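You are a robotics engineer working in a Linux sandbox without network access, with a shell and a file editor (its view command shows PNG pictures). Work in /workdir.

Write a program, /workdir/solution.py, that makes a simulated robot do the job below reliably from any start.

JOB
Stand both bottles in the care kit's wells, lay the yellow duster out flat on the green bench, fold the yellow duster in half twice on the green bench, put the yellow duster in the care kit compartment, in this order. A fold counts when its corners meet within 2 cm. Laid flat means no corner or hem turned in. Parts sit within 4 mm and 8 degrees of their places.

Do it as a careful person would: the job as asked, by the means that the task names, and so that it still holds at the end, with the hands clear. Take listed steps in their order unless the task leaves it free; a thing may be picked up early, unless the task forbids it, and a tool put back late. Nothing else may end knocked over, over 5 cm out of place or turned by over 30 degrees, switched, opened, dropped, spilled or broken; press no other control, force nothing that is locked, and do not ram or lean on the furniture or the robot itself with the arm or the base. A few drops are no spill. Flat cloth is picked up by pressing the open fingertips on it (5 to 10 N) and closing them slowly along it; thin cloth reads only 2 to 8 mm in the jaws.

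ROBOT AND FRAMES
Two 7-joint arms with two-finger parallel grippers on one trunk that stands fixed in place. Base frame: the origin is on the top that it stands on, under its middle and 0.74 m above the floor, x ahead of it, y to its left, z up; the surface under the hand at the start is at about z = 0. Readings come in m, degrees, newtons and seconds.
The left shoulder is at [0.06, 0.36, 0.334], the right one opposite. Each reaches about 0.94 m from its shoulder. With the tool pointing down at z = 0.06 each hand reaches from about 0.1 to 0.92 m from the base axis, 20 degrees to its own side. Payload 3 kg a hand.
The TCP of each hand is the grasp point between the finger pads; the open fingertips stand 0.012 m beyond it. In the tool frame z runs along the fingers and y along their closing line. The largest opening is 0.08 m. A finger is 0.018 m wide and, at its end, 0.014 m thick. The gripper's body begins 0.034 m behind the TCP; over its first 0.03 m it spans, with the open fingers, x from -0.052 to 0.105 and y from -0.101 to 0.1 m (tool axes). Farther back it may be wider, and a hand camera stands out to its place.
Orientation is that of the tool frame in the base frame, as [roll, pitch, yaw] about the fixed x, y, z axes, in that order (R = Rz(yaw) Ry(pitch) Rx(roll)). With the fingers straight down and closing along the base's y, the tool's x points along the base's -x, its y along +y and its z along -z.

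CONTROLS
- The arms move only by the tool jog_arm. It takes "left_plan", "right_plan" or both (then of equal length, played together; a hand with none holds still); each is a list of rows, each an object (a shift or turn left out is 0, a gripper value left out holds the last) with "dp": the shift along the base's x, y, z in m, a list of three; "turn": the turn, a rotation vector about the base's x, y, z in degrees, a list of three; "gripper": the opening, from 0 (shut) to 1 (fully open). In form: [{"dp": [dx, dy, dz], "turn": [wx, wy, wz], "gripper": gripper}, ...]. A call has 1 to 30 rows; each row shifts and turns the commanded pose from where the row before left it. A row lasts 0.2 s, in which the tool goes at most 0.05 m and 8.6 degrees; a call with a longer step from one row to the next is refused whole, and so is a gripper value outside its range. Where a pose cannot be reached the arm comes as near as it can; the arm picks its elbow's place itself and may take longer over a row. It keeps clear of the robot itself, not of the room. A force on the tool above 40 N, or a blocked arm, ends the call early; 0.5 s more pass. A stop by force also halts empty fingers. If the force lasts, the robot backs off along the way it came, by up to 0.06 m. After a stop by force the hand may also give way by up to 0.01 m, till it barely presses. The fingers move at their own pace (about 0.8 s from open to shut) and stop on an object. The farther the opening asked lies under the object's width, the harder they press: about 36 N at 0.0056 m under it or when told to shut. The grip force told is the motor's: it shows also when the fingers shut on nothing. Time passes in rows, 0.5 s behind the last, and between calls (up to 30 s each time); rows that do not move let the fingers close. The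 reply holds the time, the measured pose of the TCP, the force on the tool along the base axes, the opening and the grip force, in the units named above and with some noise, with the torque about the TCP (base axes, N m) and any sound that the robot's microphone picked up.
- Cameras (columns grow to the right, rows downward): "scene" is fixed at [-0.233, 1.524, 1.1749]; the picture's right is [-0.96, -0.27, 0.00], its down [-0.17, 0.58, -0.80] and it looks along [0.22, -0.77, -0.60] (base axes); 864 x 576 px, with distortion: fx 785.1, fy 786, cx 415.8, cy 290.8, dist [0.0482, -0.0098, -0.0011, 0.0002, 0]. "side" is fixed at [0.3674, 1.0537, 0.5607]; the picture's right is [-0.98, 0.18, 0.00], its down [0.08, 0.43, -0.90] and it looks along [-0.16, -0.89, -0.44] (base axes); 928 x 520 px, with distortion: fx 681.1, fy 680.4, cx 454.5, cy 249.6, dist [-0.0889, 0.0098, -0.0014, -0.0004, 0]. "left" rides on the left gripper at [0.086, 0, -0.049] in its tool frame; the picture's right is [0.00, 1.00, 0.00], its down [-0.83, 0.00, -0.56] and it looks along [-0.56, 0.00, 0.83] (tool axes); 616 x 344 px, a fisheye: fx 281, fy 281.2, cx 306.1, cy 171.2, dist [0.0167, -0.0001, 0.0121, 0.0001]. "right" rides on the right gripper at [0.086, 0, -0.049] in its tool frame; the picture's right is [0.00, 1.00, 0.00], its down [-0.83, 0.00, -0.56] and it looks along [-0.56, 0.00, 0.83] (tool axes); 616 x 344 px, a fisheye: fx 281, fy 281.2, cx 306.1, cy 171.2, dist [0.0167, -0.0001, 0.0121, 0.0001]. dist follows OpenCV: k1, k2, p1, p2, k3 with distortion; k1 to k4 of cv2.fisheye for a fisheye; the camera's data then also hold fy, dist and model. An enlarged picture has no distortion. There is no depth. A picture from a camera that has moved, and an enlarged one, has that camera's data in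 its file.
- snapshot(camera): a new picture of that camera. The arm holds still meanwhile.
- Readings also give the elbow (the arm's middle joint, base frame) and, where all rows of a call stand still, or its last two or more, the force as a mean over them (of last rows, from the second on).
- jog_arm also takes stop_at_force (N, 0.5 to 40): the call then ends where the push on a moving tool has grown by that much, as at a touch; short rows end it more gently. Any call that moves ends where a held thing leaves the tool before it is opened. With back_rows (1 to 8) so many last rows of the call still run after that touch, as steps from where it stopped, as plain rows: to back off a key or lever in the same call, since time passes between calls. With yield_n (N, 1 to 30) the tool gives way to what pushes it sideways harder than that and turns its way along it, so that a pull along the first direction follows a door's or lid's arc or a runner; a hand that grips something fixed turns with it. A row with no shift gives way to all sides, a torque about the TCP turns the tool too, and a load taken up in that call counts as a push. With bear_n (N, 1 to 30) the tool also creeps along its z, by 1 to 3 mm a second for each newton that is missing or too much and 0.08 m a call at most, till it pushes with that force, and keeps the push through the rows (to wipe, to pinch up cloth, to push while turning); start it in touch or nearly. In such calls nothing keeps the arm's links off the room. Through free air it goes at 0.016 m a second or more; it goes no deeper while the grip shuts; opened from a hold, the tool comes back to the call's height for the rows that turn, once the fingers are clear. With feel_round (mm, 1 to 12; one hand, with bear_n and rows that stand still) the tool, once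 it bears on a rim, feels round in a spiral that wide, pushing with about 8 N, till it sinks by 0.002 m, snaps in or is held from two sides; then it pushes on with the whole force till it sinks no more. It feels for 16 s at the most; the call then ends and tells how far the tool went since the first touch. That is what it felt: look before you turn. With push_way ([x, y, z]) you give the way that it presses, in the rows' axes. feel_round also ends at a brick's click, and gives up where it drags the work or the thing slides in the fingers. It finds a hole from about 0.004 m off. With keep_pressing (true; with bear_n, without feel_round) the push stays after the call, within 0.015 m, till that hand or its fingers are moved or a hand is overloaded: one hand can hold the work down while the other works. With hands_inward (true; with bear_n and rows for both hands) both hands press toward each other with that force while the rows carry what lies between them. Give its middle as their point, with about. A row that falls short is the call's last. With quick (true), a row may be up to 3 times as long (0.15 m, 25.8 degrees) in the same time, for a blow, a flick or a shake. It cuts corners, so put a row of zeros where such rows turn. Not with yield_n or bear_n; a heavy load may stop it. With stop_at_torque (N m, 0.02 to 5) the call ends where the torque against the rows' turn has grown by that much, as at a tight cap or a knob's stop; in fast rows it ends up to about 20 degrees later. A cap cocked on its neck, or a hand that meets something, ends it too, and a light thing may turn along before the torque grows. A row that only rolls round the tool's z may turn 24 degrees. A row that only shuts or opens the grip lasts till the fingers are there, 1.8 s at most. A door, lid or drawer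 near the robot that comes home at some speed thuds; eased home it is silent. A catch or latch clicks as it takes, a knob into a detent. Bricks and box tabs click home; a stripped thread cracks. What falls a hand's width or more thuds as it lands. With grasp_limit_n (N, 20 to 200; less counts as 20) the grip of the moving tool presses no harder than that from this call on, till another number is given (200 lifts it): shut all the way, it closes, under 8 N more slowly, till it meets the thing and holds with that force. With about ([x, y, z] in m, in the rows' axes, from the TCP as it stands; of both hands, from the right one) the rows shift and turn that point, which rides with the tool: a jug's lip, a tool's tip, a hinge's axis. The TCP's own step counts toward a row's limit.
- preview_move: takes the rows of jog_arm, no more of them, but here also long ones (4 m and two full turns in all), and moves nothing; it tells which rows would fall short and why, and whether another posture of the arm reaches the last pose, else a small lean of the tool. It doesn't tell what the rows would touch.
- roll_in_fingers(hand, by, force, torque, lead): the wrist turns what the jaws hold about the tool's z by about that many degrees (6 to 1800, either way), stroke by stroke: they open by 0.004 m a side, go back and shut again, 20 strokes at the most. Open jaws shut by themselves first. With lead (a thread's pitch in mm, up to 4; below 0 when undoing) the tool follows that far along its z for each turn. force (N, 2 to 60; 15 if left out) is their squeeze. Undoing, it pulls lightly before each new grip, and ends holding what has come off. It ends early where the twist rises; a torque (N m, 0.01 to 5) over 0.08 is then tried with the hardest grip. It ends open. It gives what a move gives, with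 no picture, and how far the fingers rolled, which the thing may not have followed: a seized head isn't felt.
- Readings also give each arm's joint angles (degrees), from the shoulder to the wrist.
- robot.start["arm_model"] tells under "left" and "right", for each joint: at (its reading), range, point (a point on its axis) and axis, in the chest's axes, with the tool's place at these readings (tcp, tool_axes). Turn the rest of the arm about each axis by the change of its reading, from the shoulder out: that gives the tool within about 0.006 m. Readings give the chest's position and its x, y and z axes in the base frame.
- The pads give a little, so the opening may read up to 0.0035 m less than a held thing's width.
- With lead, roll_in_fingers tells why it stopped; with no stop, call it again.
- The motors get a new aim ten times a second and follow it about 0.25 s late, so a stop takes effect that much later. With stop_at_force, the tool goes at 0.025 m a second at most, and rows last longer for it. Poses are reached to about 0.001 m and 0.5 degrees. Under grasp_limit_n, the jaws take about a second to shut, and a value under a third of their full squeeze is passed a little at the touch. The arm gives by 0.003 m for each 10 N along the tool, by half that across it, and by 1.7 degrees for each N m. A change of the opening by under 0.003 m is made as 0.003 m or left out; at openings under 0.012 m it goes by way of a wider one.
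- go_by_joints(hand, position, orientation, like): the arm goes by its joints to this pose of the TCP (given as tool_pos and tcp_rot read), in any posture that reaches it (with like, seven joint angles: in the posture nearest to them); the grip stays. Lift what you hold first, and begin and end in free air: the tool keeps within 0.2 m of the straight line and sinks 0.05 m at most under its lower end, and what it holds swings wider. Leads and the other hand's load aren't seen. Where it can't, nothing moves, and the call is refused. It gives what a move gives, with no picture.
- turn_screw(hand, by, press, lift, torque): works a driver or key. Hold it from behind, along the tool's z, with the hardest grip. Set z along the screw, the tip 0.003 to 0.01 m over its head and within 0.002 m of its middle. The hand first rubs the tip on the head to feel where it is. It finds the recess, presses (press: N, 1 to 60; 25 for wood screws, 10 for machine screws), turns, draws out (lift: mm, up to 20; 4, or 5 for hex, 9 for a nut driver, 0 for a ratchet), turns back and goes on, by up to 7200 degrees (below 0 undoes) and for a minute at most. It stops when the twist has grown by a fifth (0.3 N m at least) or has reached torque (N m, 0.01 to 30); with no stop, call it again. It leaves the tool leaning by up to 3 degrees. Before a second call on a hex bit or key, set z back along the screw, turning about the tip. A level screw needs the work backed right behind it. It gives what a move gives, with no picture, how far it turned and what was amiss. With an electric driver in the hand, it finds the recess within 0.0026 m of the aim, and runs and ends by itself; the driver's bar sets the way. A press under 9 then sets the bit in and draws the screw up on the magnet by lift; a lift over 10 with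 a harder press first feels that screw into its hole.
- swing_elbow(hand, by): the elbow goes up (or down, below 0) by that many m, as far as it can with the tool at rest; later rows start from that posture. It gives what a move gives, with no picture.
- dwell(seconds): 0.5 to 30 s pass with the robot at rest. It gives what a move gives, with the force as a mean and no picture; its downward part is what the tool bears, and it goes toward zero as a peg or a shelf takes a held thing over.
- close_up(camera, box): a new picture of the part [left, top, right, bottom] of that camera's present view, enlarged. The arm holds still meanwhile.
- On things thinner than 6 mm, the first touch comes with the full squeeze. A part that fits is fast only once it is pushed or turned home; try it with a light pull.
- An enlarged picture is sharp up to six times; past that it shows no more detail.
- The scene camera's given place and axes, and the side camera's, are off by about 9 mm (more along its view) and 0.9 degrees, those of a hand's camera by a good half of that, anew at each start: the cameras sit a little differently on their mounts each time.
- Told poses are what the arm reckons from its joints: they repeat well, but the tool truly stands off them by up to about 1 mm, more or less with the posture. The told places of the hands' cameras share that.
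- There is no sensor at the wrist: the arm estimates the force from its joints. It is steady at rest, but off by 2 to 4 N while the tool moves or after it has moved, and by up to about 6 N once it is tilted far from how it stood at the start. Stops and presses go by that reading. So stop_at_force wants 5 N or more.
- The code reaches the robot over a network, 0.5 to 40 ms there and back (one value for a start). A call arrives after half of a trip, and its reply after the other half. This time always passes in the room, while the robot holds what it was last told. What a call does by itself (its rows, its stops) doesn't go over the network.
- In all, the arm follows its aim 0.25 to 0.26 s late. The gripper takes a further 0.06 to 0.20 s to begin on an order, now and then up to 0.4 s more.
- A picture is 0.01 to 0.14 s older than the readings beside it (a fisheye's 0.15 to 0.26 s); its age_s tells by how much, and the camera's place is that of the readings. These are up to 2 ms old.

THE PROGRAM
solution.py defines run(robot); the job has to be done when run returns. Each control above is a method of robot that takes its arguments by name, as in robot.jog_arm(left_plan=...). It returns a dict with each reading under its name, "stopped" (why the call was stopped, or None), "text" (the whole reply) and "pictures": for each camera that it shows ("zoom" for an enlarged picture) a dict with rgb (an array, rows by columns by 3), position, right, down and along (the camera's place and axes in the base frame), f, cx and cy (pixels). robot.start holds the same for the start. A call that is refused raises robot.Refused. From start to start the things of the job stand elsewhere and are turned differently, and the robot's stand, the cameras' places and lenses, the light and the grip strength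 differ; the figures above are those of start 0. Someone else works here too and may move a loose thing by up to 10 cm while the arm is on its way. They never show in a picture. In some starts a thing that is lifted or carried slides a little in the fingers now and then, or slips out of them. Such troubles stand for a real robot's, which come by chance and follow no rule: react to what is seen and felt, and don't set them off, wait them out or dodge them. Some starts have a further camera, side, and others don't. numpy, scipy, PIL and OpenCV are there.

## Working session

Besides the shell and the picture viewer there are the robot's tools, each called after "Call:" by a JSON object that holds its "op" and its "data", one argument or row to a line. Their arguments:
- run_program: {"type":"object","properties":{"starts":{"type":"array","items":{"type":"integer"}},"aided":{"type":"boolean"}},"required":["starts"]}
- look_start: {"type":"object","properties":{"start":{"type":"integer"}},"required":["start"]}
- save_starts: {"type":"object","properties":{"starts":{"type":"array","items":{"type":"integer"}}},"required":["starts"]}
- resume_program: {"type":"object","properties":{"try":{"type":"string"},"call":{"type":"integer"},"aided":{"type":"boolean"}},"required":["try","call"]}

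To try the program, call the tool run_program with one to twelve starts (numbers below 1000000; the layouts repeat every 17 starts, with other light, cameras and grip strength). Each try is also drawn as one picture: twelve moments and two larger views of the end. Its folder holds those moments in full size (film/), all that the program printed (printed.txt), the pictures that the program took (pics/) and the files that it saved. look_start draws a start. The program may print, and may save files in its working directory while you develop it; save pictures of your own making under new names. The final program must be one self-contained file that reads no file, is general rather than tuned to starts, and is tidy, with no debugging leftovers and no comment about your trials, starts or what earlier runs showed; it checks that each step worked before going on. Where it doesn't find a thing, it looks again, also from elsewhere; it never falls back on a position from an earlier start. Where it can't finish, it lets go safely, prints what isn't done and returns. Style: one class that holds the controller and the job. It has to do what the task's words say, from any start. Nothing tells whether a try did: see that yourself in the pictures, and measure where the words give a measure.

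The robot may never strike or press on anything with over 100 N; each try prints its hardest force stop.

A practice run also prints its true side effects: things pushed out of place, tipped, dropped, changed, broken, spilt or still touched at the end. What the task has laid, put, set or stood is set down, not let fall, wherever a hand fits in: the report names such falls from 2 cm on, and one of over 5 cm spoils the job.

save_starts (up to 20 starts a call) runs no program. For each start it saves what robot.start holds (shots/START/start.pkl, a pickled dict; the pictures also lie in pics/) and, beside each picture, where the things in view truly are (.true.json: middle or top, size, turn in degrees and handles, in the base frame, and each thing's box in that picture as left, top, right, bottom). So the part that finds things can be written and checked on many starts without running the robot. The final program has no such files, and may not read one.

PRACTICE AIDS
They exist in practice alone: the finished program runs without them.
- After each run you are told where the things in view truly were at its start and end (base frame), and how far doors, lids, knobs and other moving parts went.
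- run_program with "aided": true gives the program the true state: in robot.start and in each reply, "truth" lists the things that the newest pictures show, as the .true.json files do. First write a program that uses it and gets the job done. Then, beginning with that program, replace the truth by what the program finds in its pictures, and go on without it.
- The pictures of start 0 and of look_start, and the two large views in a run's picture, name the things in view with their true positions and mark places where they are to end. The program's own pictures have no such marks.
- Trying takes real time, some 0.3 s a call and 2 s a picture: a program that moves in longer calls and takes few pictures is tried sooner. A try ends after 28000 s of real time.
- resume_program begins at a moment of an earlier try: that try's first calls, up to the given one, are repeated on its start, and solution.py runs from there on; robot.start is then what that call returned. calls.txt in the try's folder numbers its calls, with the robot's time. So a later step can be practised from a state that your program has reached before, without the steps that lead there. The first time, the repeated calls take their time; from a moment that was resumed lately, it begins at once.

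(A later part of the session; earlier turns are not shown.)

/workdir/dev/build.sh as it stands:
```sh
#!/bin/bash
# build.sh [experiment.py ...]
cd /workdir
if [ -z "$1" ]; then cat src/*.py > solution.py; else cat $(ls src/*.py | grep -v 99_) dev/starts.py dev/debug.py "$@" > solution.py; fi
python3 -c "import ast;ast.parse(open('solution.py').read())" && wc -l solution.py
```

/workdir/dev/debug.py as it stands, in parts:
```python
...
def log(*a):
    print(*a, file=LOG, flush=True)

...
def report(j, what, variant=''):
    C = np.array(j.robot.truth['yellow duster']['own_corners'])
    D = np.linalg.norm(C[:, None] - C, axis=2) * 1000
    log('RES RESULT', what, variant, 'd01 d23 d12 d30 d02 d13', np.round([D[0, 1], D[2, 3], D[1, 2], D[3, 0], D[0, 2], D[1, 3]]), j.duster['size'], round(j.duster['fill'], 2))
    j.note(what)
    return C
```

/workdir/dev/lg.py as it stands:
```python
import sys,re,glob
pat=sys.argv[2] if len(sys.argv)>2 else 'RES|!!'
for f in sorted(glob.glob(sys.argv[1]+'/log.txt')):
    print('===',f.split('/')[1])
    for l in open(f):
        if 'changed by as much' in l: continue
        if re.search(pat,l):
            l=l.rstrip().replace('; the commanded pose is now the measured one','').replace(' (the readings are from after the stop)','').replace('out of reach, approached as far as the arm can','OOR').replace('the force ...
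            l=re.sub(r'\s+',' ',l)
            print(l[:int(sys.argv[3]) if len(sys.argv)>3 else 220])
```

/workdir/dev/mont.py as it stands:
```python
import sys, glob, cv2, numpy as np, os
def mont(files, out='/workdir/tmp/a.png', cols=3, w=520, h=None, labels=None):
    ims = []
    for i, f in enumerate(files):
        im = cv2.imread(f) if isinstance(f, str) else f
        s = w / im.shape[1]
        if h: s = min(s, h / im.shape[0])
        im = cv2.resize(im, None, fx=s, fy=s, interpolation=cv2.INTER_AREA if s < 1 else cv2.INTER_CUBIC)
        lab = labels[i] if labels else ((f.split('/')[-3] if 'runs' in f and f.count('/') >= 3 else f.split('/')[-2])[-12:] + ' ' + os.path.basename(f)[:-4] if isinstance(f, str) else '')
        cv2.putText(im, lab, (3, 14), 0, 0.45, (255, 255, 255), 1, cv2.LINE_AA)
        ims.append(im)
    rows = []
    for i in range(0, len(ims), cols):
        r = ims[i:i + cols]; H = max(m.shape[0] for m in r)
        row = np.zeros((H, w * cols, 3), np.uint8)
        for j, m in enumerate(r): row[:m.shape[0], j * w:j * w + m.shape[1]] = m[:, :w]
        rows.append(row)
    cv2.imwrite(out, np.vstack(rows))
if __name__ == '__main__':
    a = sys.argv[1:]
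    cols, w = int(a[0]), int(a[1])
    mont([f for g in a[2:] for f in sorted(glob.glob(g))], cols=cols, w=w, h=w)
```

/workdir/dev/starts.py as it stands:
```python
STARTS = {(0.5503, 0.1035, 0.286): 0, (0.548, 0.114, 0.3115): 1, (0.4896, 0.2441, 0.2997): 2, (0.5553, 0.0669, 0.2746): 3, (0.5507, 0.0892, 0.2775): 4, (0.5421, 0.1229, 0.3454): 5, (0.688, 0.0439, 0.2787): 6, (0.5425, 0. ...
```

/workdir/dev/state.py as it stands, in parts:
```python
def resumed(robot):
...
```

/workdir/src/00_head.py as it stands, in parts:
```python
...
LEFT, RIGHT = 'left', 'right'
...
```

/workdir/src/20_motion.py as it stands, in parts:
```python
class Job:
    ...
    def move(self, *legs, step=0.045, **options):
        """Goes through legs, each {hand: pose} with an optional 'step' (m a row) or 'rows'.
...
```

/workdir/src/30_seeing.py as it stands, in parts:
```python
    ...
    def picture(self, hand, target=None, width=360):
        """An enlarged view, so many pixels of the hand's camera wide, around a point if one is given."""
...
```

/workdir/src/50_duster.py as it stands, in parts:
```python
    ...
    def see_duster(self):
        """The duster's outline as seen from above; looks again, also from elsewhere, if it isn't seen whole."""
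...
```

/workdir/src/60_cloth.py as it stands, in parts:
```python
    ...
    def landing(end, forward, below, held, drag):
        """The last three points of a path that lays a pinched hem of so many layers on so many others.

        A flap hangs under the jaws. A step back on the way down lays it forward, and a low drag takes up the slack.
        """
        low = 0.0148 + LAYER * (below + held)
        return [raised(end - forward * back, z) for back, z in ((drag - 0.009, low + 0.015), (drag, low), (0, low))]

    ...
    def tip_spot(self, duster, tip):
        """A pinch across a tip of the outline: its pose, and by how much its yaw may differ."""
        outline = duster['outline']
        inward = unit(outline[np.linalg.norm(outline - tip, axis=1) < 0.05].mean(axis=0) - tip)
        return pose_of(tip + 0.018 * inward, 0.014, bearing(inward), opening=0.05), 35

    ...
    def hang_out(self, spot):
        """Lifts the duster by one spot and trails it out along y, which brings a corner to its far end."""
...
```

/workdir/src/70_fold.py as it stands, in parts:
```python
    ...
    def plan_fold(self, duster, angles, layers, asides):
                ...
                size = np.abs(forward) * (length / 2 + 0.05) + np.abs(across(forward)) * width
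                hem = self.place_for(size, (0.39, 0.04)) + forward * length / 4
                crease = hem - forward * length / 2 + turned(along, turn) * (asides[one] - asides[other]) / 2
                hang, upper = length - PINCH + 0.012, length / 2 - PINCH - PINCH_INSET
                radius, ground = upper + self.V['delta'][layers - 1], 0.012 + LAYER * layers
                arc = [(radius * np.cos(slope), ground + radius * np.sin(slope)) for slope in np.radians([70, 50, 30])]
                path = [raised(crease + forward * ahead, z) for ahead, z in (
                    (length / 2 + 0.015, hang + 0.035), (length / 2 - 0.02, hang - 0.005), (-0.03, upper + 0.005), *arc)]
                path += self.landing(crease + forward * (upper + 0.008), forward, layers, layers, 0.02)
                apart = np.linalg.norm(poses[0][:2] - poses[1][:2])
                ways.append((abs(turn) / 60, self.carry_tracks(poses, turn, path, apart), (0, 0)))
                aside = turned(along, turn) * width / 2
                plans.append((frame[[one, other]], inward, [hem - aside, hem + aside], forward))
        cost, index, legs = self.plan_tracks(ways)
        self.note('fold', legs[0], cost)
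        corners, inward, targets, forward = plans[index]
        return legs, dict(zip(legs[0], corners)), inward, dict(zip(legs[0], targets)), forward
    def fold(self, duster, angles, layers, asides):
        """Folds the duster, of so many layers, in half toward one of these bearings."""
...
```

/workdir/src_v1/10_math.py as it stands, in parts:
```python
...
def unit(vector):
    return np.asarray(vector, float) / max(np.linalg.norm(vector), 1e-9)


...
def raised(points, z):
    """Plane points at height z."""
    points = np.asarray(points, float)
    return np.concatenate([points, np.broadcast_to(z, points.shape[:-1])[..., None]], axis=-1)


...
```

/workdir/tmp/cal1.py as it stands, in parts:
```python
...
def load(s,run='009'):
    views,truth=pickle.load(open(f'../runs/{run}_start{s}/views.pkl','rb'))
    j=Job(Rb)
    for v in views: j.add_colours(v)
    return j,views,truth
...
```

Call:
{"op": "run_program", "data": {
  "starts": [0,1,3,4,5,6,8,10,11,12,15,16],
  "aided": true
}}

```text
start 0: the program ran to its end; ended at 604 s after 317 calls; force stops 1, the hardest at 40 N; side effects: none; picture: runs/017_start0/film.png
truly, at the start (base frame, m): wooden care kit middle [0.361, -0.444, 0.015], turned 8.0 degrees; white polish bottle middle [0.601, -0.467, 0.057], turned -153.0 degrees; yellow oil bottle middle [0.651, -0.308, 0.049], turned -116.0 degrees; yellow duster middle [0.328, 0.271, 0.024], its own corners [[0.287, 0.256, 0.001], [0.364, 0.195, 0.001], [0.307, 0.247, 0.004], [0.271, 0.355, 0.001]], 15% lying open; green bench top [0.338, -0.09, 0.0], turned 90.0 degrees; care kit compartment top [0.33, -0.448, 0.005], turned 8.0 degrees; small enamel tin middle [0.675, 0.3, 0.036], turned -120.0 degrees; hand brush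 middle [0.67, -0.11, 0.039], turned -86.0 degrees; wood stain tin middle [0.66, 0.41, 0.059], turned -80.0 degrees
truly, at the end (base frame, m): wooden care kit middle [0.362, -0.444, 0.015], turned 8.0 degrees; white polish bottle middle [0.454, -0.383, 0.062], turned -153.0 degrees; yellow oil bottle middle [0.468, -0.477, 0.054], turned -116.0 degrees; yellow duster middle [0.363, 0.048, 0.004], its own corners [[0.318, -0.166, 0.004], [0.469, 0.061, 0.002], [0.326, 0.271, 0.003], [0.469, 0.043, 0.001]], 38% lying open; green bench top [0.338, -0.09, 0.0], turned 90.0 degrees; care kit compartment top [0.33, -0.448, 0.005], turned 8.0 degrees; hand brush middle [0.67, -0.11, 0.039], turned -86.0 degrees

start 1: the program ran to its end; ended at 1329 s after 1571 calls; force stops 0; side effects: none; picture: runs/017_start1/film.png
truly, at the start (base frame, m): wooden care kit middle [0.456, -0.476, 0.015], turned 3.0 degrees; white polish bottle middle [0.46, -0.298, 0.057], turned -137.0 degrees; yellow oil bottle middle [0.542, -0.187, 0.049], turned -143.0 degrees; yellow duster middle [0.311, 0.356, 0.019], its own corners [[0.286, 0.375, 0.001], [0.286, 0.273, 0.001], [0.266, 0.365, 0.001], [0.304, 0.461, 0.001]], 18% lying open; green bench top [0.288, -0.04, 0.0], turned 90.0 degrees; care kit compartment top [0.424, -0.477, 0.005], turned 3.0 degrees; hand brush middle [0.62, -0.06, 0.039], turned -86.0 degrees; small enamel tin middle [0.625, 0.35, 0.036], turned -120.0 degrees; wood stain tin middle [0.61, 0.46, 0.059], turned -80.0 degrees
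truly, at the end (base frame, m): wooden care kit middle [0.456, -0.476, 0.015], turned 3.0 degrees; white polish bottle middle [0.553, -0.424, 0.062], turned -138.0 degrees; yellow oil bottle middle [0.558, -0.518, 0.054], turned -143.0 degrees; yellow duster middle [0.333, 0.244, 0.017], its own corners [[0.439, 0.253, 0.001], [0.436, 0.223, 0.001], [0.281, 0.231, 0.01], [0.235, 0.243, 0.001]], 22% lying open; green bench top [0.288, -0.04, 0.0], turned 90.0 degrees; care kit compartment top [0.424, -0.477, 0.005], turned 3.0 degrees; small enamel tin middle [0.625, 0.35, 0.036], turned -120.0 degrees; wood stain tin middle [0.61, 0.46, 0.059], turned -80.0 degrees; hand brush middle [0.62, -0.06, 0.039], turned -86.0 degrees

start 3: the program ran to its end; ended at 607 s after 304 calls; force stops 9, the hardest at 40 N; side effects: none; picture: runs/017_start3/film.png
truly, at the start (base frame, m): wooden care kit middle [0.281, -0.355, 0.015], turned -6.0 degrees; white polish bottle middle [0.605, -0.42, 0.057], turned -164.0 degrees; yellow oil bottle middle [0.355, -0.187, 0.049], turned -78.0 degrees; yellow duster middle [0.335, 0.238, 0.024], its own corners [[0.282, 0.247, 0.001], [0.31, 0.166, 0.001], [0.289, 0.232, 0.035], [0.322, 0.34, 0.001]], 16% lying open; green bench top [0.338, -0.09, 0.0], turned 90.0 degrees; care kit compartment top [0.249, -0.351, 0.005], turned -6.0 degrees; hand brush middle [0.67, -0.11, 0.039], turned -86.0 degrees; small enamel tin middle [0.675, 0.3, 0.036], turned -120.0 degrees; wood stain tin middle [0.66, 0.41, 0.059], turned -80.0 degrees
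truly, at the end (base frame, m): wooden care kit middle [0.278, -0.355, 0.015], turned -6.0 degrees; white polish bottle middle [0.383, -0.318, 0.062], turned -54.0 degrees; yellow oil bottle middle [0.372, -0.414, 0.054], turned -78.0 degrees; yellow duster middle [0.401, 0.176, 0.008], its own corners [[0.466, -0.028, 0.004], [0.329, 0.177, 0.003], [0.405, 0.406, 0.006], [0.371, 0.123, 0.002]], 35% lying open; green bench top [0.338, -0.09, 0.0], turned 90.0 degrees; care kit compartment top [0.246, -0.352, 0.005], turned -6.0 degrees; hand brush middle [0.67, -0.11, 0.039], turned -86.0 degrees; small enamel tin middle [0.675, 0.3, 0.036], turned -120.0 degrees

start 4: the program ran to its end; ended at 621 s after 376 calls; force stops 4, the hardest at 40 N; side effects: none; picture: runs/017_start4/film.png
truly, at the start (base frame, m): wooden care kit middle [0.275, -0.436, 0.015], turned 83.0 degrees; white polish bottle middle [0.466, -0.336, 0.057], turned 36.0 degrees; yellow oil bottle middle [0.59, -0.296, 0.049], turned 164.0 degrees; yellow duster middle [0.403, 0.187, 0.025], its own corners [[0.355, 0.204, 0.003], [0.372, 0.127, 0.001], [0.359, 0.203, 0.041], [0.405, 0.287, 0.004]], 17% lying open; green bench top [0.338, -0.09, 0.0], turned 90.0 degrees; care kit compartment top [0.272, -0.468, 0.005], turned 83.0 degrees; small enamel tin middle [0.675, 0.3, 0.036], turned -120.0 degrees; hand brush middle [0.67, -0.11, 0.039], turned -86.0 degrees; wood stain tin middle [0.66, 0.41, 0.059], turned -80.0 degrees
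truly, at the end (base frame, m): wooden care kit middle [0.275, -0.436, 0.015], turned 83.0 degrees; white polish bottle middle [0.24, -0.331, 0.062], turned 106.0 degrees; yellow oil bottle middle [0.335, -0.343, 0.054], turned -156.0 degrees; yellow duster middle [0.379, 0.061, 0.002], its own corners [[0.535, -0.095, 0.001], [0.529, 0.187, 0.001], [0.276, 0.172, 0.001], [0.225, -0.072, 0.002]], 88% lying open; green bench top [0.338, -0.09, 0.0], turned 90.0 degrees; care kit compartment top [0.272, -0.468, 0.005], turned 83.0 degrees; small enamel tin middle [0.675, 0.3, 0.036], turned -120.0 degrees; wood stain tin middle [0.66, 0.41, 0.059], turned -80.0 degrees; hand brush middle [0.67, -0.11, 0.039], turned -86.0 degrees

start 5: the program ran to its end; ended at 567 s after 308 calls; force stops 6, the hardest at 40 N; side effects: none; picture: runs/017_start5/film.png
truly, at the start (base frame, m): wooden care kit middle [0.27, -0.375, 0.015], turned -98.0 degrees; white polish bottle middle [0.496, -0.243, 0.057], turned -149.0 degrees; yellow oil bottle middle [0.595, -0.47, 0.049], turned 140.0 degrees; yellow duster middle [0.327, 0.195, 0.022], its own corners [[0.286, 0.183, 0.001], [0.349, 0.121, 0.001], [0.288, 0.165, 0.001], [0.268, 0.29, 0.007]], 15% lying open; green bench top [0.338, -0.09, 0.0], turned 90.0 degrees; care kit compartment top [0.274, -0.344, 0.005], turned -98.0 degrees; small enamel tin middle [0.675, 0.3, 0.036], turned -120.0 degrees; hand brush middle [0.67, -0.11, 0.039], turned -86.0 degrees; wood stain tin middle [0.66, 0.41, 0.059], turned -80.0 degrees
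truly, at the end (base frame, m): wooden care kit middle [0.27, -0.375, 0.015], turned -98.0 degrees; white polish bottle middle [0.412, -0.444, 0.02], turned -14.0 degrees; yellow oil bottle middle [0.209, -0.467, 0.054], turned 46.0 degrees; yellow duster middle [0.417, 0.125, 0.004], its own corners [[0.501, 0.184, 0.003], [0.563, 0.105, 0.001], [0.343, -0.07, 0.001], [0.223, 0.217, 0.006]], 73% lying open; green bench top [0.338, -0.09, 0.0], turned 90.0 degrees; care kit compartment top [0.274, -0.344, 0.005], turned -98.0 degrees; hand brush middle [0.67, -0.11, 0.039], turned -86.0 degrees

start 6: the program ran to its end; ended at 585 s after 330 calls; force stops 2, the hardest at 40 N; side effects: none; picture: runs/017_start6/film.png
truly, at the start (base frame, m): wooden care kit middle [0.294, -0.37, 0.015], turned 178.0 degrees; white polish bottle middle [0.477, -0.383, 0.057], turned -143.0 degrees; yellow oil bottle middle [0.582, -0.387, 0.049], turned -68.0 degrees; yellow duster middle [0.418, 0.183, 0.023], its own corners [[0.384, 0.175, 0.001], [0.431, 0.101, 0.001], [0.401, 0.158, 0.001], [0.364, 0.277, 0.001]], 17% lying open; green bench top [0.337, -0.09, 0.0], turned 90.0 degrees; care kit compartment top [0.325, -0.371, 0.005], turned 178.0 degrees; hand brush middle [0.67, -0.11, 0.039], turned -86.0 degrees; small enamel tin middle [0.675, 0.3, 0.036], turned -120.0 degrees; wood stain tin middle [0.66, 0.41, 0.059], turned -80.0 degrees
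truly, at the end (base frame, m): wooden care kit middle [0.294, -0.37, 0.015], turned 178.0 degrees; white polish bottle middle [0.193, -0.414, 0.062], turned 179.0 degrees; yellow oil bottle middle [0.197, -0.319, 0.054], turned -116.0 degrees; yellow duster middle [0.421, 0.158, 0.005], its own corners [[0.296, 0.072, 0.001], [0.593, 0.142, 0.001], [0.576, 0.152, 0.001], [0.312, 0.078, 0.011]], 41% lying open; green bench top [0.337, -0.09, 0.0], turned 90.0 degrees; care kit compartment top [0.326, -0.372, 0.005], turned 178.0 degrees; hand brush middle [0.67, -0.11, 0.039], turned -86.0 degrees

start 8: the program ran to its end; ended at 591 s after 317 calls; force stops 7, the hardest at 40 N; side effects: none; picture: runs/017_start8/film.png
truly, at the start (base frame, m): wooden care kit middle [0.303, -0.425, 0.015], turned 30.0 degrees; white polish bottle middle [0.646, -0.447, 0.057], turned -132.0 degrees; yellow oil bottle middle [0.576, -0.248, 0.049], turned 68.0 degrees; yellow duster middle [0.407, 0.247, 0.021], its own corners [[0.348, 0.268, 0.004], [0.374, 0.178, 0.001], [0.377, 0.252, 0.054], [0.409, 0.375, 0.013]], 18% lying open; green bench top [0.338, -0.09, 0.0], turned 90.0 degrees; care kit compartment top [0.275, -0.441, 0.005], turned 30.0 degrees; hand brush middle [0.67, -0.11, 0.039], turned -86.0 degrees; small enamel tin middle [0.675, 0.3, 0.036], turned -120.0 degrees
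truly, at the end (base frame, m): wooden care kit middle [0.301, -0.425, 0.015], turned 30.0 degrees; white polish bottle middle [0.364, -0.333, 0.062], turned -13.0 degrees; yellow oil bottle middle [0.411, -0.417, 0.054], turned 68.0 degrees; yellow duster middle [0.433, 0.049, 0.004], its own corners [[0.435, 0.253, 0.016], [0.342, 0.043, 0.003], [0.466, -0.172, 0.005], [0.338, 0.063, 0.001]], 41% lying open; green bench top [0.338, -0.09, 0.0], turned 90.0 degrees; care kit compartment top [0.274, -0.441, 0.005], turned 30.0 degrees; hand brush middle [0.67, -0.11, 0.039], turned -86.0 degrees

start 10: the program ran to its end; ended at 607 s after 312 calls; force stops 5, the hardest at 40 N; side effects: none; picture: runs/017_start10/film.png
truly, at the start (base frame, m): wooden care kit middle [0.299, -0.427, 0.015], turned -75.0 degrees; white polish bottle middle [0.504, -0.403, 0.057], turned -179.0 degrees; yellow oil bottle middle [0.506, -0.312, 0.049], turned -148.0 degrees; yellow duster middle [0.4, 0.224, 0.022], its own corners [[0.344, 0.224, 0.001], [0.368, 0.142, 0.001], [0.357, 0.199, 0.032], [0.413, 0.356, 0.004]], 18% lying open; green bench top [0.338, -0.09, 0.0], turned 90.0 degrees; care kit compartment top [0.29, -0.396, 0.005], turned -75.0 degrees; small enamel tin middle [0.675, 0.3, 0.036], turned -120.0 degrees; hand brush middle [0.67, -0.11, 0.039], turned -86.0 degrees; wood stain tin middle [0.66, 0.41, 0.059], turned -80.0 degrees
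truly, at the end (base frame, m): wooden care kit middle [0.299, -0.427, 0.015], turned -74.0 degrees; white polish bottle middle [0.371, -0.51, 0.062], turned -179.0 degrees; yellow oil bottle middle [0.28, -0.536, 0.054], turned -158.0 degrees; yellow duster middle [0.381, 0.136, 0.01], its own corners [[0.512, 0.079, 0.005], [0.48, 0.03, 0.001], [0.296, 0.205, 0.003], [0.254, 0.179, 0.02]], 29% lying open; green bench top [0.338, -0.09, 0.0], turned 90.0 degrees; care kit compartment top [0.29, -0.396, 0.005], turned -74.0 degrees; hand brush middle [0.67, -0.11, 0.039], turned -86.0 degrees

start 11: the program ran to its end; ended at 576 s after 333 calls; force stops 7, the hardest at 40 N; side effects: none; picture: runs/017_start11/film.png
truly, at the start (base frame, m): wooden care kit middle [0.335, -0.44, 0.015], turned 150.0 degrees; white polish bottle middle [0.419, -0.225, 0.057], turned -113.0 degrees; yellow oil bottle middle [0.553, -0.401, 0.049], turned 34.0 degrees; yellow duster middle [0.374, 0.257, 0.019], its own corners [[0.324, 0.234, 0.001], [0.4, 0.189, 0.001], [0.341, 0.219, 0.003], [0.35, 0.347, 0.001]], 17% lying open; green bench top [0.288, -0.04, 0.0], turned 90.0 degrees; care kit compartment top [0.363, -0.456, 0.005], turned 150.0 degrees; hand brush middle [0.62, -0.06, 0.039], turned -86.0 degrees; small enamel tin middle [0.625, 0.35, 0.036], turned -120.0 degrees; wood stain tin middle [0.61, 0.46, 0.059], turned -80.0 degrees
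truly, at the end (base frame, m): wooden care kit middle [0.335, -0.44, 0.015], turned 150.0 degrees; white polish bottle middle [0.224, -0.43, 0.062], turned -142.0 degrees; yellow oil bottle middle [0.274, -0.349, 0.054], turned -15.0 degrees; yellow duster middle [0.34, 0.136, 0.001], its own corners [[0.18, 0.081, 0.001], [0.498, 0.079, 0.001], [0.497, 0.051, 0.001], [0.207, 0.069, 0.001]], 55% lying open; green bench top [0.288, -0.04, 0.0], turned 90.0 degrees; care kit compartment top [0.363, -0.456, 0.005], turned 150.0 degrees; hand brush middle [0.62, -0.06, 0.039], turned -86.0 degrees

start 12: the program ran to its end; ended at 573 s after 304 calls; force stops 3, the hardest at 40 N; side effects: none; picture: runs/017_start12/film.png
truly, at the start (base frame, m): wooden care kit middle [0.292, -0.364, 0.015], turned -88.0 degrees; white polish bottle middle [0.462, -0.155, 0.057], turned -144.0 degrees; yellow oil bottle middle [0.579, -0.22, 0.049], turned 4.0 degrees; yellow duster middle [0.296, 0.315, 0.022], its own corners [[0.253, 0.305, 0.001], [0.312, 0.226, 0.001], [0.258, 0.309, 0.01], [0.248, 0.397, 0.001]], 16% lying open; green bench top [0.338, 0.01, 0.0], turned 90.0 degrees; care kit compartment top [0.291, -0.332, 0.005], turned -88.0 degrees; hand brush middle [0.67, -0.01, 0.039], turned -86.0 degrees; small enamel tin middle [0.675, 0.4, 0.036], turned -120.0 degrees; wood stain tin middle [0.66, 0.51, 0.059], turned -80.0 degrees
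truly, at the end (base frame, m): wooden care kit middle [0.292, -0.364, 0.015], turned -88.0 degrees; white polish bottle middle [0.485, -0.386, 0.02], turned -88.0 degrees; yellow oil bottle middle [0.248, -0.466, 0.054], turned -65.0 degrees; yellow duster middle [0.432, -0.03, 0.008], its own corners [[0.456, -0.107, 0.002], [0.248, -0.098, 0.001], [0.4, 0.104, 0.001], [0.535, -0.067, 0.003]], 46% lying open; green bench top [0.338, 0.01, 0.0], turned 90.0 degrees; care kit compartment top [0.291, -0.332, 0.005], turned -88.0 degrees; hand brush middle [0.67, -0.01, 0.039], turned -86.0 degrees

start 15: the program ran to its end; ended at 601 s after 292 calls; force stops 2, the hardest at 40 N; side effects: none; picture: runs/017_start15/film.png
truly, at the start (base frame, m): wooden care kit middle [0.435, -0.181, 0.015], turned -95.0 degrees; white polish bottle middle [0.501, -0.388, 0.057], turned -178.0 degrees; yellow oil bottle middle [0.265, -0.373, 0.049], turned -103.0 degrees; yellow duster middle [0.431, 0.346, 0.022], its own corners [[0.403, 0.313, 0.001], [0.473, 0.254, 0.001], [0.405, 0.3, 0.001], [0.42, 0.479, 0.001]], 19% lying open; green bench top [0.337, 0.01, 0.0], turned 90.0 degrees; care kit compartment top [0.437, -0.149, 0.005], turned -95.0 degrees; small enamel tin middle [0.675, 0.4, 0.036], turned -120.0 degrees; hand brush middle [0.67, -0.01, 0.039], turned -86.0 degrees; wood stain tin middle [0.66, 0.51, 0.059], turned -80.0 degrees
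truly, at the end (base frame, m): wooden care kit middle [0.435, -0.181, 0.015], turned -95.0 degrees; white polish bottle middle [0.474, -0.285, 0.062], turned -178.0 degrees; yellow oil bottle middle [0.38, -0.277, 0.054], turned -103.0 degrees; yellow duster middle [0.382, 0.211, 0.004], its own corners [[0.235, 0.31, 0.001], [0.518, 0.274, 0.001], [0.519, 0.102, 0.001], [0.252, 0.109, 0.001]], 69% lying open; green bench top [0.337, 0.01, 0.0], turned 90.0 degrees; care kit compartment top [0.437, -0.149, 0.005], turned -95.0 degrees; hand brush middle [0.67, -0.01, 0.039], turned -86.0 degrees

start 16: the program ran to its end; ended at 566 s after 329 calls; force stops 7, the hardest at 40 N; side effects: none; picture: runs/017_start16/film.png
truly, at the start (base frame, m): wooden care kit middle [0.282, -0.379, 0.015], turned 58.0 degrees; white polish bottle middle [0.628, -0.385, 0.057], turned -96.0 degrees; yellow oil bottle middle [0.525, -0.326, 0.049], turned -88.0 degrees; yellow duster middle [0.341, 0.317, 0.021], its own corners [[0.307, 0.291, 0.002], [0.353, 0.254, 0.001], [0.306, 0.282, 0.001], [0.326, 0.421, 0.001]], 16% lying open; green bench top [0.338, 0.01, 0.0], turned 90.0 degrees; care kit compartment top [0.265, -0.406, 0.005], turned 58.0 degrees; hand brush middle [0.67, -0.01, 0.039], turned -86.0 degrees; small enamel tin middle [0.675, 0.4, 0.036], turned -120.0 degrees; wood stain tin middle [0.66, 0.51, 0.059], turned -80.0 degrees
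truly, at the end (base frame, m): wooden care kit middle [0.282, -0.379, 0.015], turned 58.0 degrees; white polish bottle middle [0.294, -0.27, 0.062], turned -126.0 degrees; yellow oil bottle middle [0.375, -0.32, 0.054], turned -88.0 degrees; yellow duster middle [0.39, 0.07, 0.003], its own corners [[0.23, 0.223, 0.001], [0.27, -0.073, 0.001], [0.539, -0.072, 0.001], [0.481, 0.16, 0.001]], 84% lying open; green bench top [0.338, 0.01, 0.0], turned 90.0 degrees; care kit compartment top [0.265, -0.406, 0.005], turned 58.0 degrees; hand brush middle [0.67, -0.01, 0.039], turned -86.0 degrees
```

```bash
cd /workdir; cat > dev/seq.py <<'E'
import sys,re,glob
for f in sorted(glob.glob(sys.argv[1]+'/log.txt'),key=lambda f:int(re.search(r'start(\d+)',f)[1])):
    out=[]
    for l in open(f):
        w=l.split()
        if l.startswith('RES note'): out.append(f"{w[3][:4]}:{w[6] if w[6]!='call' else w[5]}")
        elif l.startswith('RES trouble'): 
            t='!'+' '.join(w[2:])[:40]
            if not out or out[-1]!=t: out.append(t)
        elif 'left the tool' in l: out.append('SLIP')
    print(f.split('/')[1][4:],' '.join(out)[:int(sys.argv[2]) if len(sys.argv)>2 else 420])
E
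python3 dev/seq.py 'runs/017_start*'; python3 dev/lg.py 'runs/017_start*' 'RESULT' 150 | grep -B1 RESULT | grep -v '^--'
```

```text
start0 hang:0.15 tips:0.24 hem:0.31 hem:0.62 hang:0.51 tips:0.3 hang:0.42 tips:0.32 hem:0.49 hang:0.47 tips:0.28 hem:0.41 hang:0.46 tips:0.3 hang:0.39 tips:0.28 hang:0.43 tips:0.34 hang:0.5 tips:0.25
start1 SLIP hang:0.18 hem:0.33 !the arms are in each other's way
start3 hang:0.16 tips:0.27 hem:0.53 corn:0.75 SLIP !a move fell short: out of reach hang:0.34 tips:0.46 hang:0.46 tips:0.32 hem:0.47 !a move fell short: out of reach hang:0.24 tips:0.32 hem:0.39 hang:0.17 tips:0.23 hang:0.37 tips:0.24 hang:0.38 tips:0.23 hang:0.45
start4 hang:0.17 tips:0.25 hang:0.3 tips:0.24 hem:0.29 hem:0.5 fram:0.87 fram:0.78 corn:0.75 fram:0.71 fram:0.72 fram:0.73 hem:0.71 !a move fell short: out of reach hem:0.71 !a move fell short: out of reach hem:0.71 !a move fell short: out of reach hem:0.71 !a move fell short: out of reach hem:0.71 !a move fell short: out of reach hem:0.71 !a move fell short: out of reach hem:0.71 !a move fell short: out of reach hem:0.71 !
start5 SLIP SLIP !the white polish bottle is not in its we hang:0.15 tips:0.3 hem:0.43 hang:0.17 tips:0.27 hem:0.31 hang:0.37 tips:0.26 hem:0.33 corn:0.63 hang:0.22 tips:0.25 hem:0.5 !a move fell short: out of reach hang:0.27 tips:0.22 hem:0.58
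start6 SLIP SLIP hang:0.17 tips:0.25 hem:0.38 corn:0.89 FLAT:0.98 fold:0.98 F1:0.47 corn:0.47 hem:0.53 SLIP hem:0.57 hem:0.53 corn:0.57 hang:0.26 tips:0.26 hang:0.25 tips:0.28 hem:0.3
start8 hang:0.18 tips:0.37 corn:0.49 corn:0.92 corn:0.9 corn:0.95 FLAT:1.0 fold:1.0 F1:0.45 corn:0.45 corn:0.53 hang:0.19 tips:0.31 hem:0.27 hem:0.29 !a move fell short: out of reach hem:0.29 !a move fell short: out of reach hem:0.29 !a move fell short: out of reach hem:0.29 hang:0.28 tips:0.27
start10 hang:0.18 tips:0.3 hem:0.42 hang:0.28 tips:0.46 hem:0.46 hem:0.42 hang:0.45 tips:0.45 hem:0.43 hang:0.25 tips:0.28 hang:0.26 tips:0.32 hang:0.36 tips:0.36 hang:0.4 tips:0.26 hem:0.44
start11 hang:0.17 hem:0.4 hang:0.39 tips:0.31 hem:0.38 fram:0.9 corn:0.87 fram:0.9 corn:0.95 fram:0.89 corn:0.86 corn:0.99 FLAT:0.97 fold:0.97 F1:0.46 corn:0.46
start12 SLIP SLIP SLIP !the white polish bottle is not in its we hang:0.16 tips:0.26 hang:0.28 tips:0.3 hem:0.52 hem:0.5 hang:0.22 tips:0.36 hem:0.33 hang:0.23 hang:0.2 tips:0.24 hang:0.5 tips:0.27 hem:0.48 hem:0.23 hem:0.45
start15 hang:0.19 hang:0.2 tips:0.24 hem:0.47 fram:0.75 hem:0.77 corn:0.8 hem:0.87 hem:0.75 hem:0.79 fram:0.8 corn:0.82 fram:0.84 fram:0.83 fram:0.71 corn:0.7
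start16 hang:0.16 tips:0.28 hem:0.43 hang:0.22 tips:0.37 hang:0.38 tips:0.25 hem:0.49 corn:0.83 corn:0.96 fram:0.96 corn:0.95 FLAT:1.0 fold:1.0 F1:0.49 corn:0.49 corn:0.55 hem:0.53
=== 017_start11
RES RESULT F1 0.01 d01 d23 d12 d30 d02 d13 [305. 290. 50. 23. 306. 292.] [0.147 0.327] 0.92
=== 017_start16
RES RESULT F1 0 d01 d23 d12 d30 d02 d13 [ 62. 56. 312. 305. 316. 313.] [0.159 0.326] 0.92
=== 017_start6
RES RESULT F1 0 d01 d23 d12 d30 d02 d13 [ 62. 20. 316. 301. 305. 316.] [0.158 0.324] 0.89
=== 017_start8
RES RESULT F1 0.005 d01 d23 d12 d30 d02 d13 [300. 312. 57. 46. 314. 307.] [0.147 0.325] 0.93
```

```bash
cd /workdir; python3 dev/mont.py 10 190 'runs/017_start0/n*.jpg' 'runs/017_start10/n*.jpg' 'runs/017_start5/n*.jpg' 'runs/017_start15/n*.jpg' 'runs/017_start4/n0*.jpg'; cp tmp/a.png tmp/b.png; for s in 6 8 11 16; do n=$(grep "RES note.* F1 " runs/017_start$s/log.txt | awk '{printf "%02d",$3}'); echo -n "runs/017_start$s/n$n.jpg runs/017_start$s/p00[2-4]*.jpg "; done > tmp/l.txt; python3 dev/mont.py 7 270 $(cat tmp/l.txt); python3 dev/lg.py 'runs/017_start[68]' 'peek|lower|seen' 170
```

```text
=== 017_start6
RES seen {'right': ([-0. , 0.001]), 'left': ([0.001, 0.008])}
RES peek 1 pinched l o=0.0022 c2(16,5,-2) | r o=0.0023 c1(15,-9,-2)
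RES seen {'right': ([0.003, 0.006]), 'left': ([-0.011, 0.013])}
RES lower {'right': ([ 0.234, -0.032]), 'left': ([ 0.538, -0.025])}
RES peek 2 trailed l o=0.0022 c2(4,4,-16) c3(41,1,-23) | r o=0.0023 c0(60,3,-22) c1(7,-7,-15)
RES peek 3 dragged l o=0.0022 c2(13,3,-8) c3(34,-2,-8) | r o=0.0023 c0(72,10,-7) c1(14,-7,-7)
RES peek 4 opened l o=0.0461 c2(-7,1,5) c3(13,4,-3) | r o=0.0455 c0(92,19,-3) c1(36,-8,-1)
=== 017_start8
RES seen {'right': ([0.001, 0.001]), 'left': ([-0.005, 0.003])}
RES peek 1 pinched l o=0.0023 c3(13,12,-1) | r o=0.0029 c2(13,-9,-1)
RES seen {'right': ([0.007, 0.016]), 'left': ([-0. , 0.016])}
RES lower {'right': ([ 0.237, -0.022]), 'left': ([ 0.55 , -0.022])}
RES peek 2 trailed l o=0.0023 c0(51,12,-22) c3(9,10,-15) | r o=0.0029 c1(58,-2,-20) c2(10,-6,-12)
RES peek 3 dragged l o=0.0023 c0(56,7,-8) c3(15,11,-6) | r o=0.0029 c1(68,7,-6) c2(15,-7,-4)
RES peek 4 opened l o=0.0463 c0(78,7,-4) c3(38,12,-2) | r o=0.046 c1(91,7,-3) c2(37,-8,-1)
```

View /workdir/tmp/b.png

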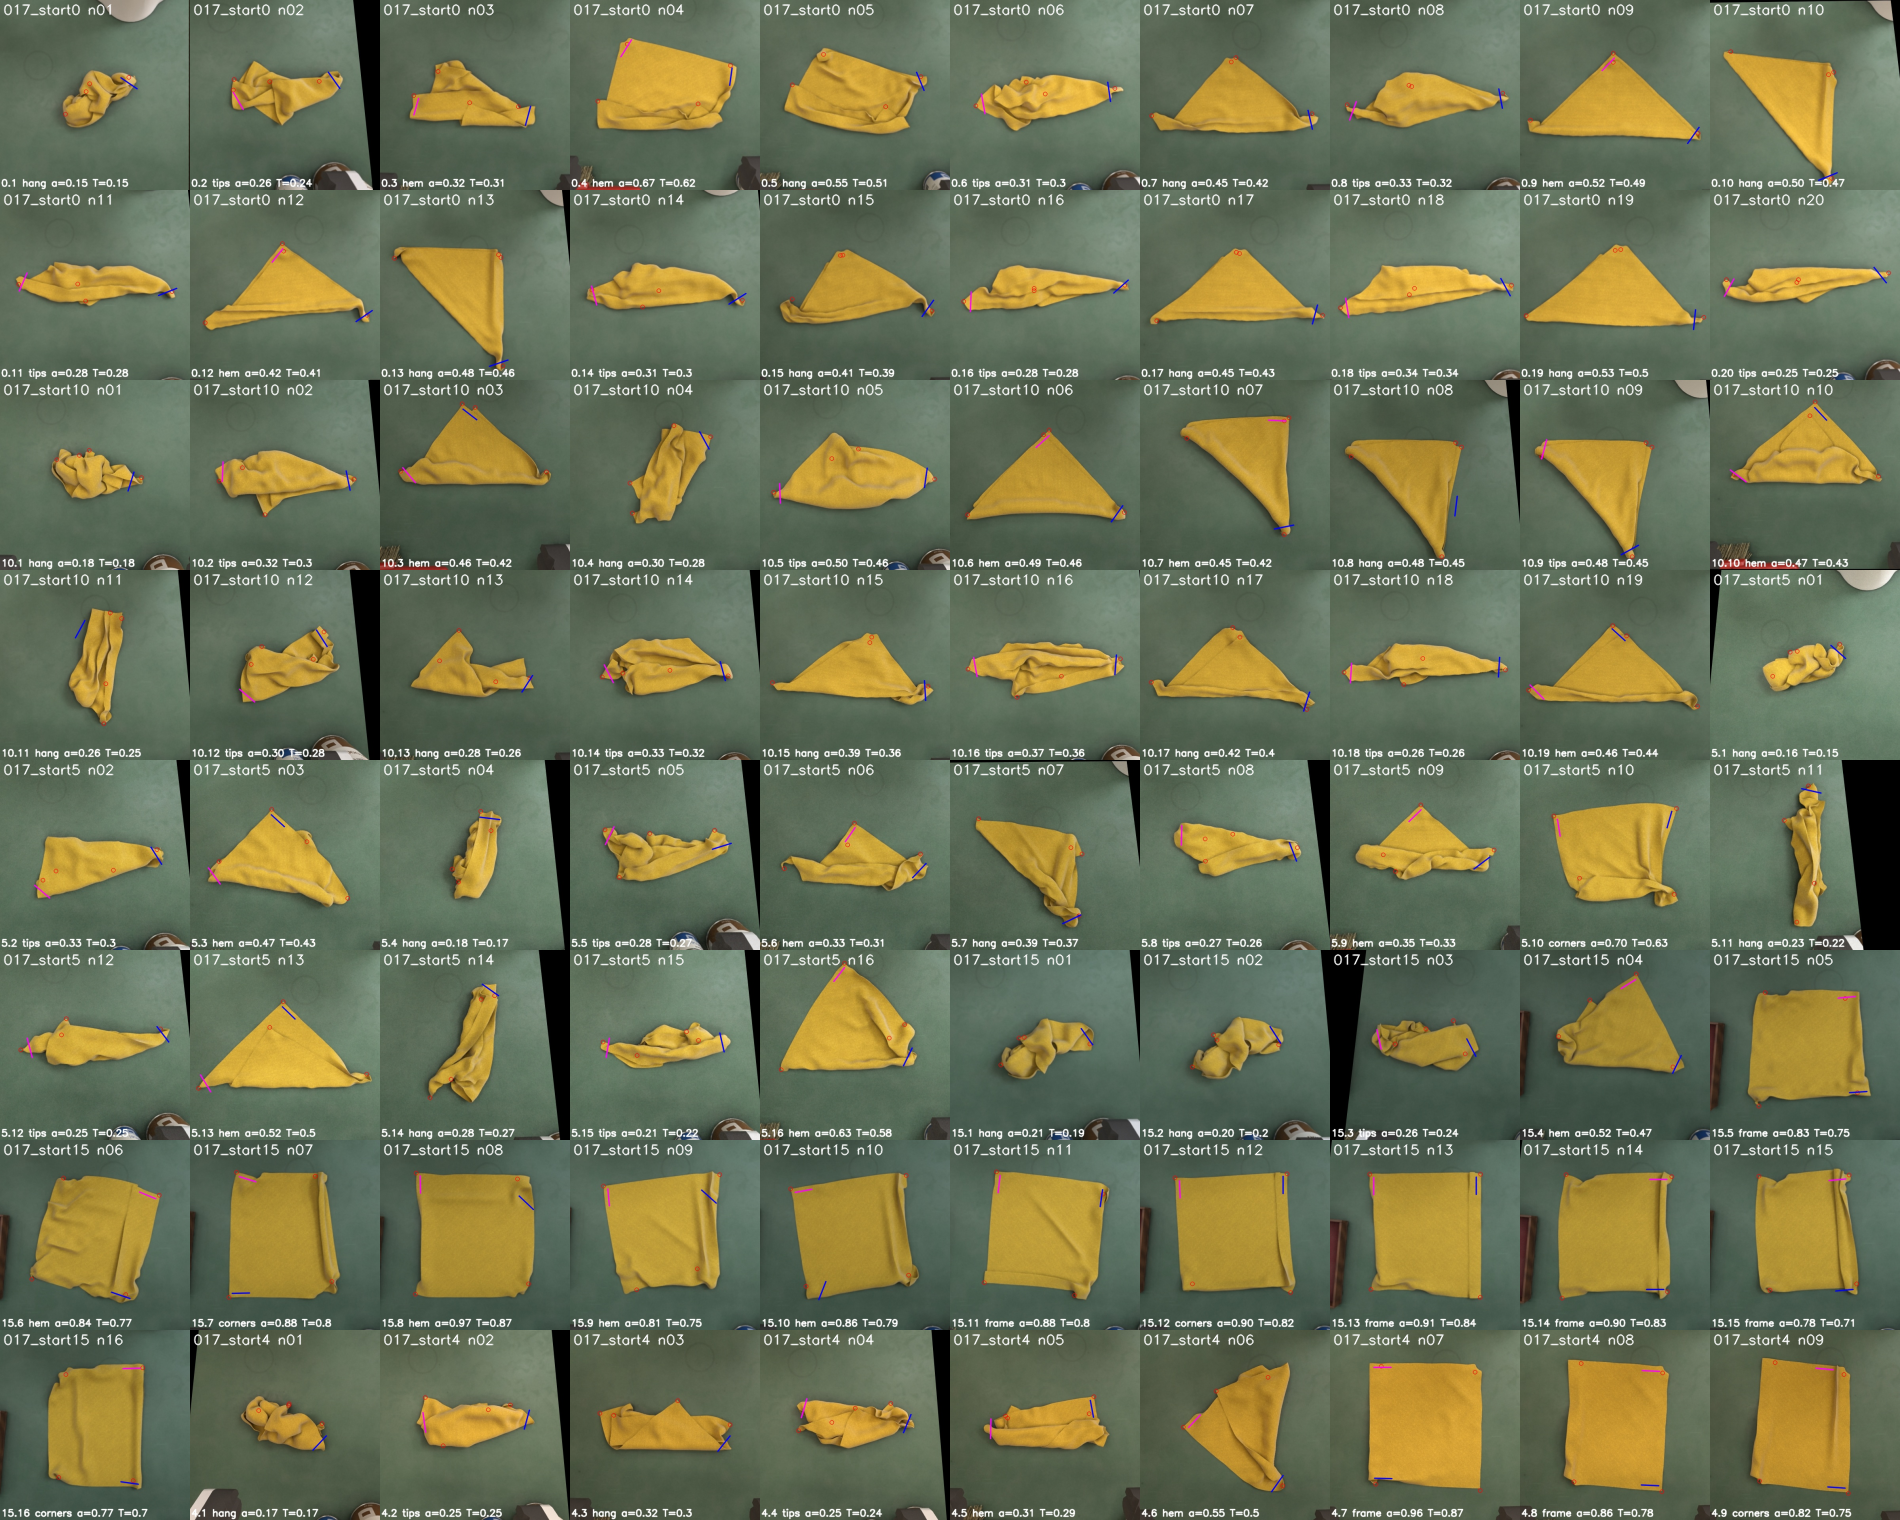

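View /workdir/tmp/a.png

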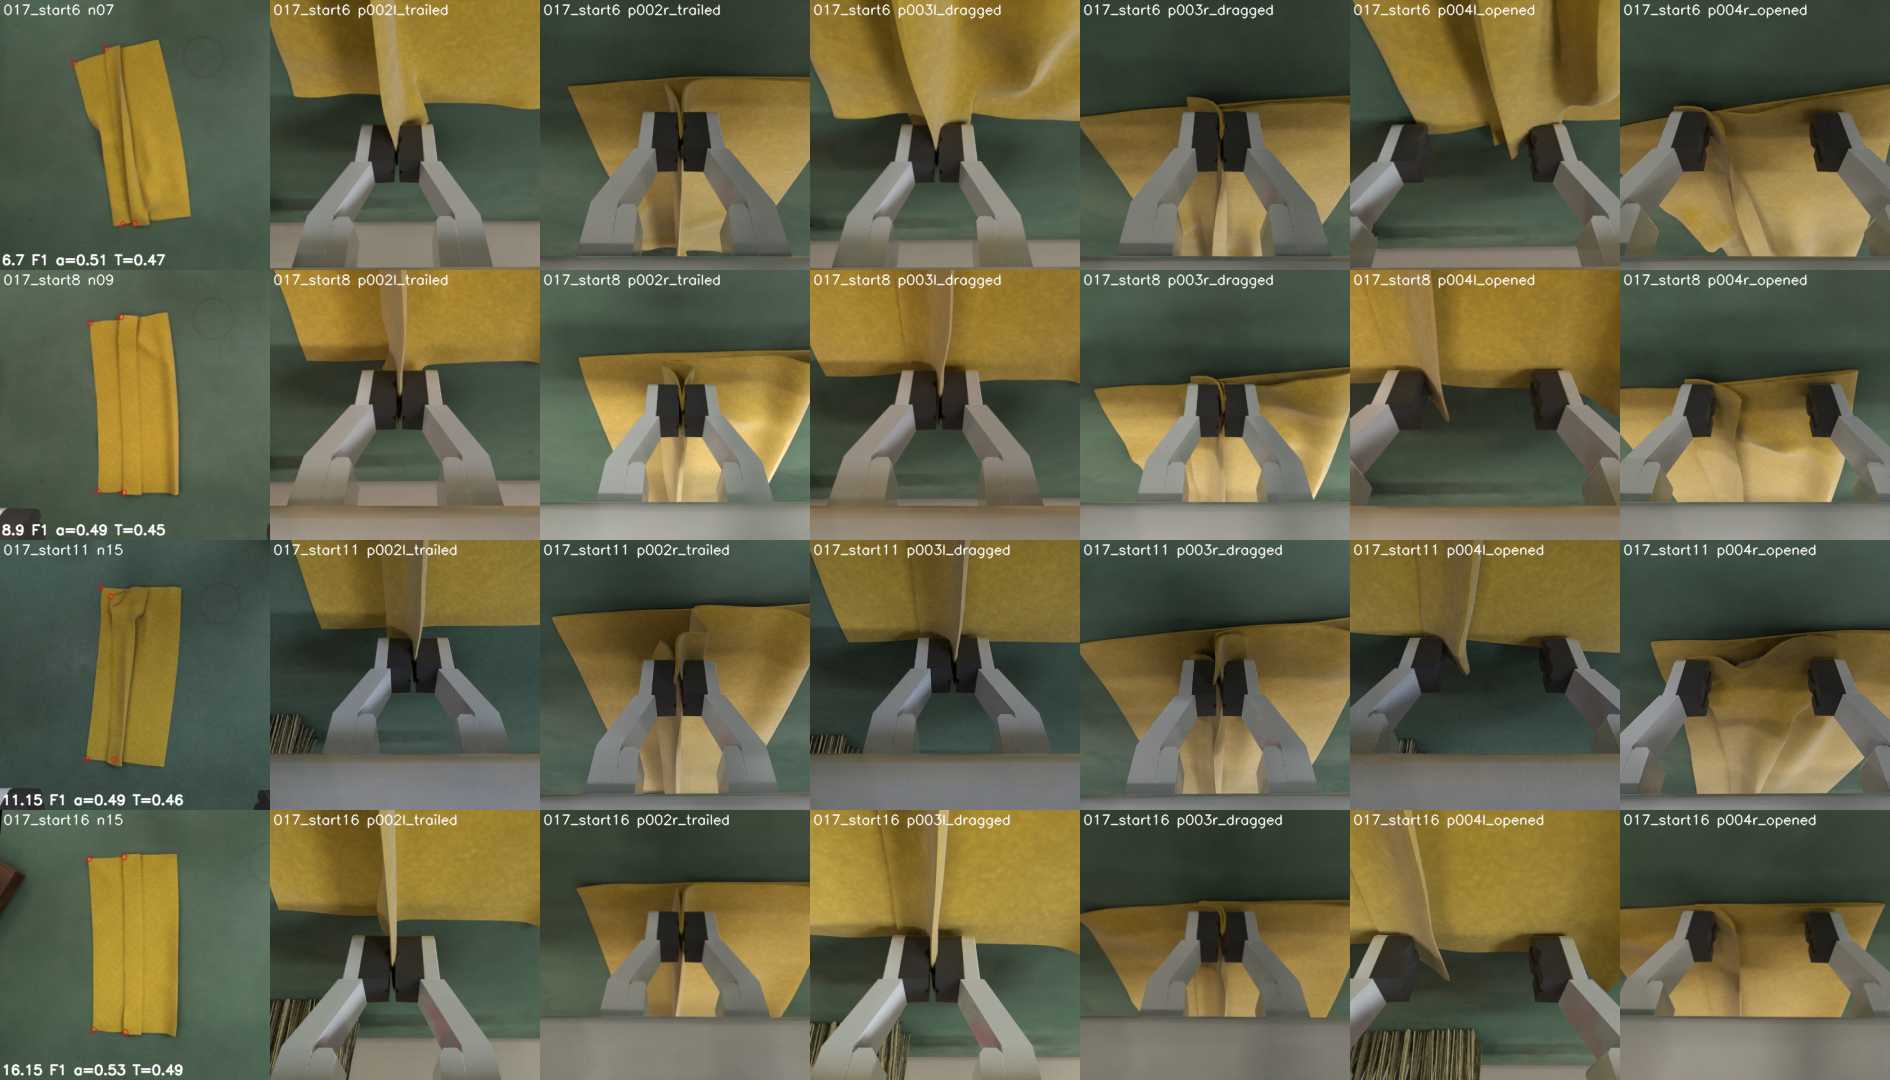

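```bash
cd /workdir; python3 - <<'E'
import pickle
v=pickle.load(open('runs/017_start8/n09.pkl','rb'))['view']
print(v['rgb'].shape,{k:v[k] for k in v if k in('f','cx','cy','place','along','age_s')})
s=open('src/70_fold.py').read()
s=s.replace("path += self.landing(crease + forward * (upper + 0.008), forward, layers, layers, 0.02)","path += self.landing(crease + forward * (upper + self.V['pull'] + 0.006), forward, layers, layers, 0.015)")
open('src/70_fold.py','w').write(s)
E
cat > dev/e_study.py <<'E'

def stereo(j, tag):
    base = j.aim[LEFT].copy(); out = []
    for dy, dz, w in ((0, 0, 310), (-0.1, 0, 310), (0.1, 0, 310), (0.1, -0.12, 330), (-0.1, -0.12, 330)):
        j.move({LEFT: base + [0, dy, dz, 0, 0, 0, 0]}, {'rows': 1})
        v = j.picture(LEFT, raised(j.duster_place, 0.0), w)
        out.append({k: v[k] for k in v if k not in ('red', 'blue', 'light', 'bench', 'yellow', 'smooth')})
    j.move({LEFT: base})
    pickle.dump(dict(views=out, truth=j.robot.truth['yellow duster'], bench=j.bench_colour), open(f's_{tag}.pkl', 'wb'))

def run(robot):
    j = resumed(robot); j.peeking = True
    j.V = V = dict(delta=(0.0, 0.0), pull=0.02, w=(0.044, 0.056, 0.056), side=0.024)
    d = j.see_duster(); stereo(j, 'flat')
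    j.fold(d, (90, 270), 1, [0.01] * 4); d = j.see_duster(); C = report(j, 'F1')[:, :2]; stereo(j, 'f1')
    asides = []
    for k, p in enumerate(d['frame']):
        near = C[np.linalg.norm(C - p, axis=1) < 0.07]
        short = min((d['frame'][(k + 1) % 4] - p, d['frame'][k - 1] - p), key=np.linalg.norm)
        asides.append(V['side'] if not len(near) else min(0.011 + ((near - p) @ unit(short)).max(), 0.035))
    j.fold(d, (0, 180), 2, asides); d = j.see_duster(); report(j, 'F2'); stereo(j, 'f2')
    j.hang_out(j.tip_spot(d, d['frame'][0])); d = j.see_duster(); report(j, 'hang'); stereo(j, 'hang')
E
dev/build.sh dev/state.py dev/e_study.py
```

```text
(616, 616, 3) {'along': array([ 0.1417, -0.005 , -0.9899]), 'f': 436.7, 'cx': 305.6, 'cy': 376.9, 'age_s': 0.201, 'place': array([0.37829377, 0.03977586, 0.45811448])}
1455 solution.py
```

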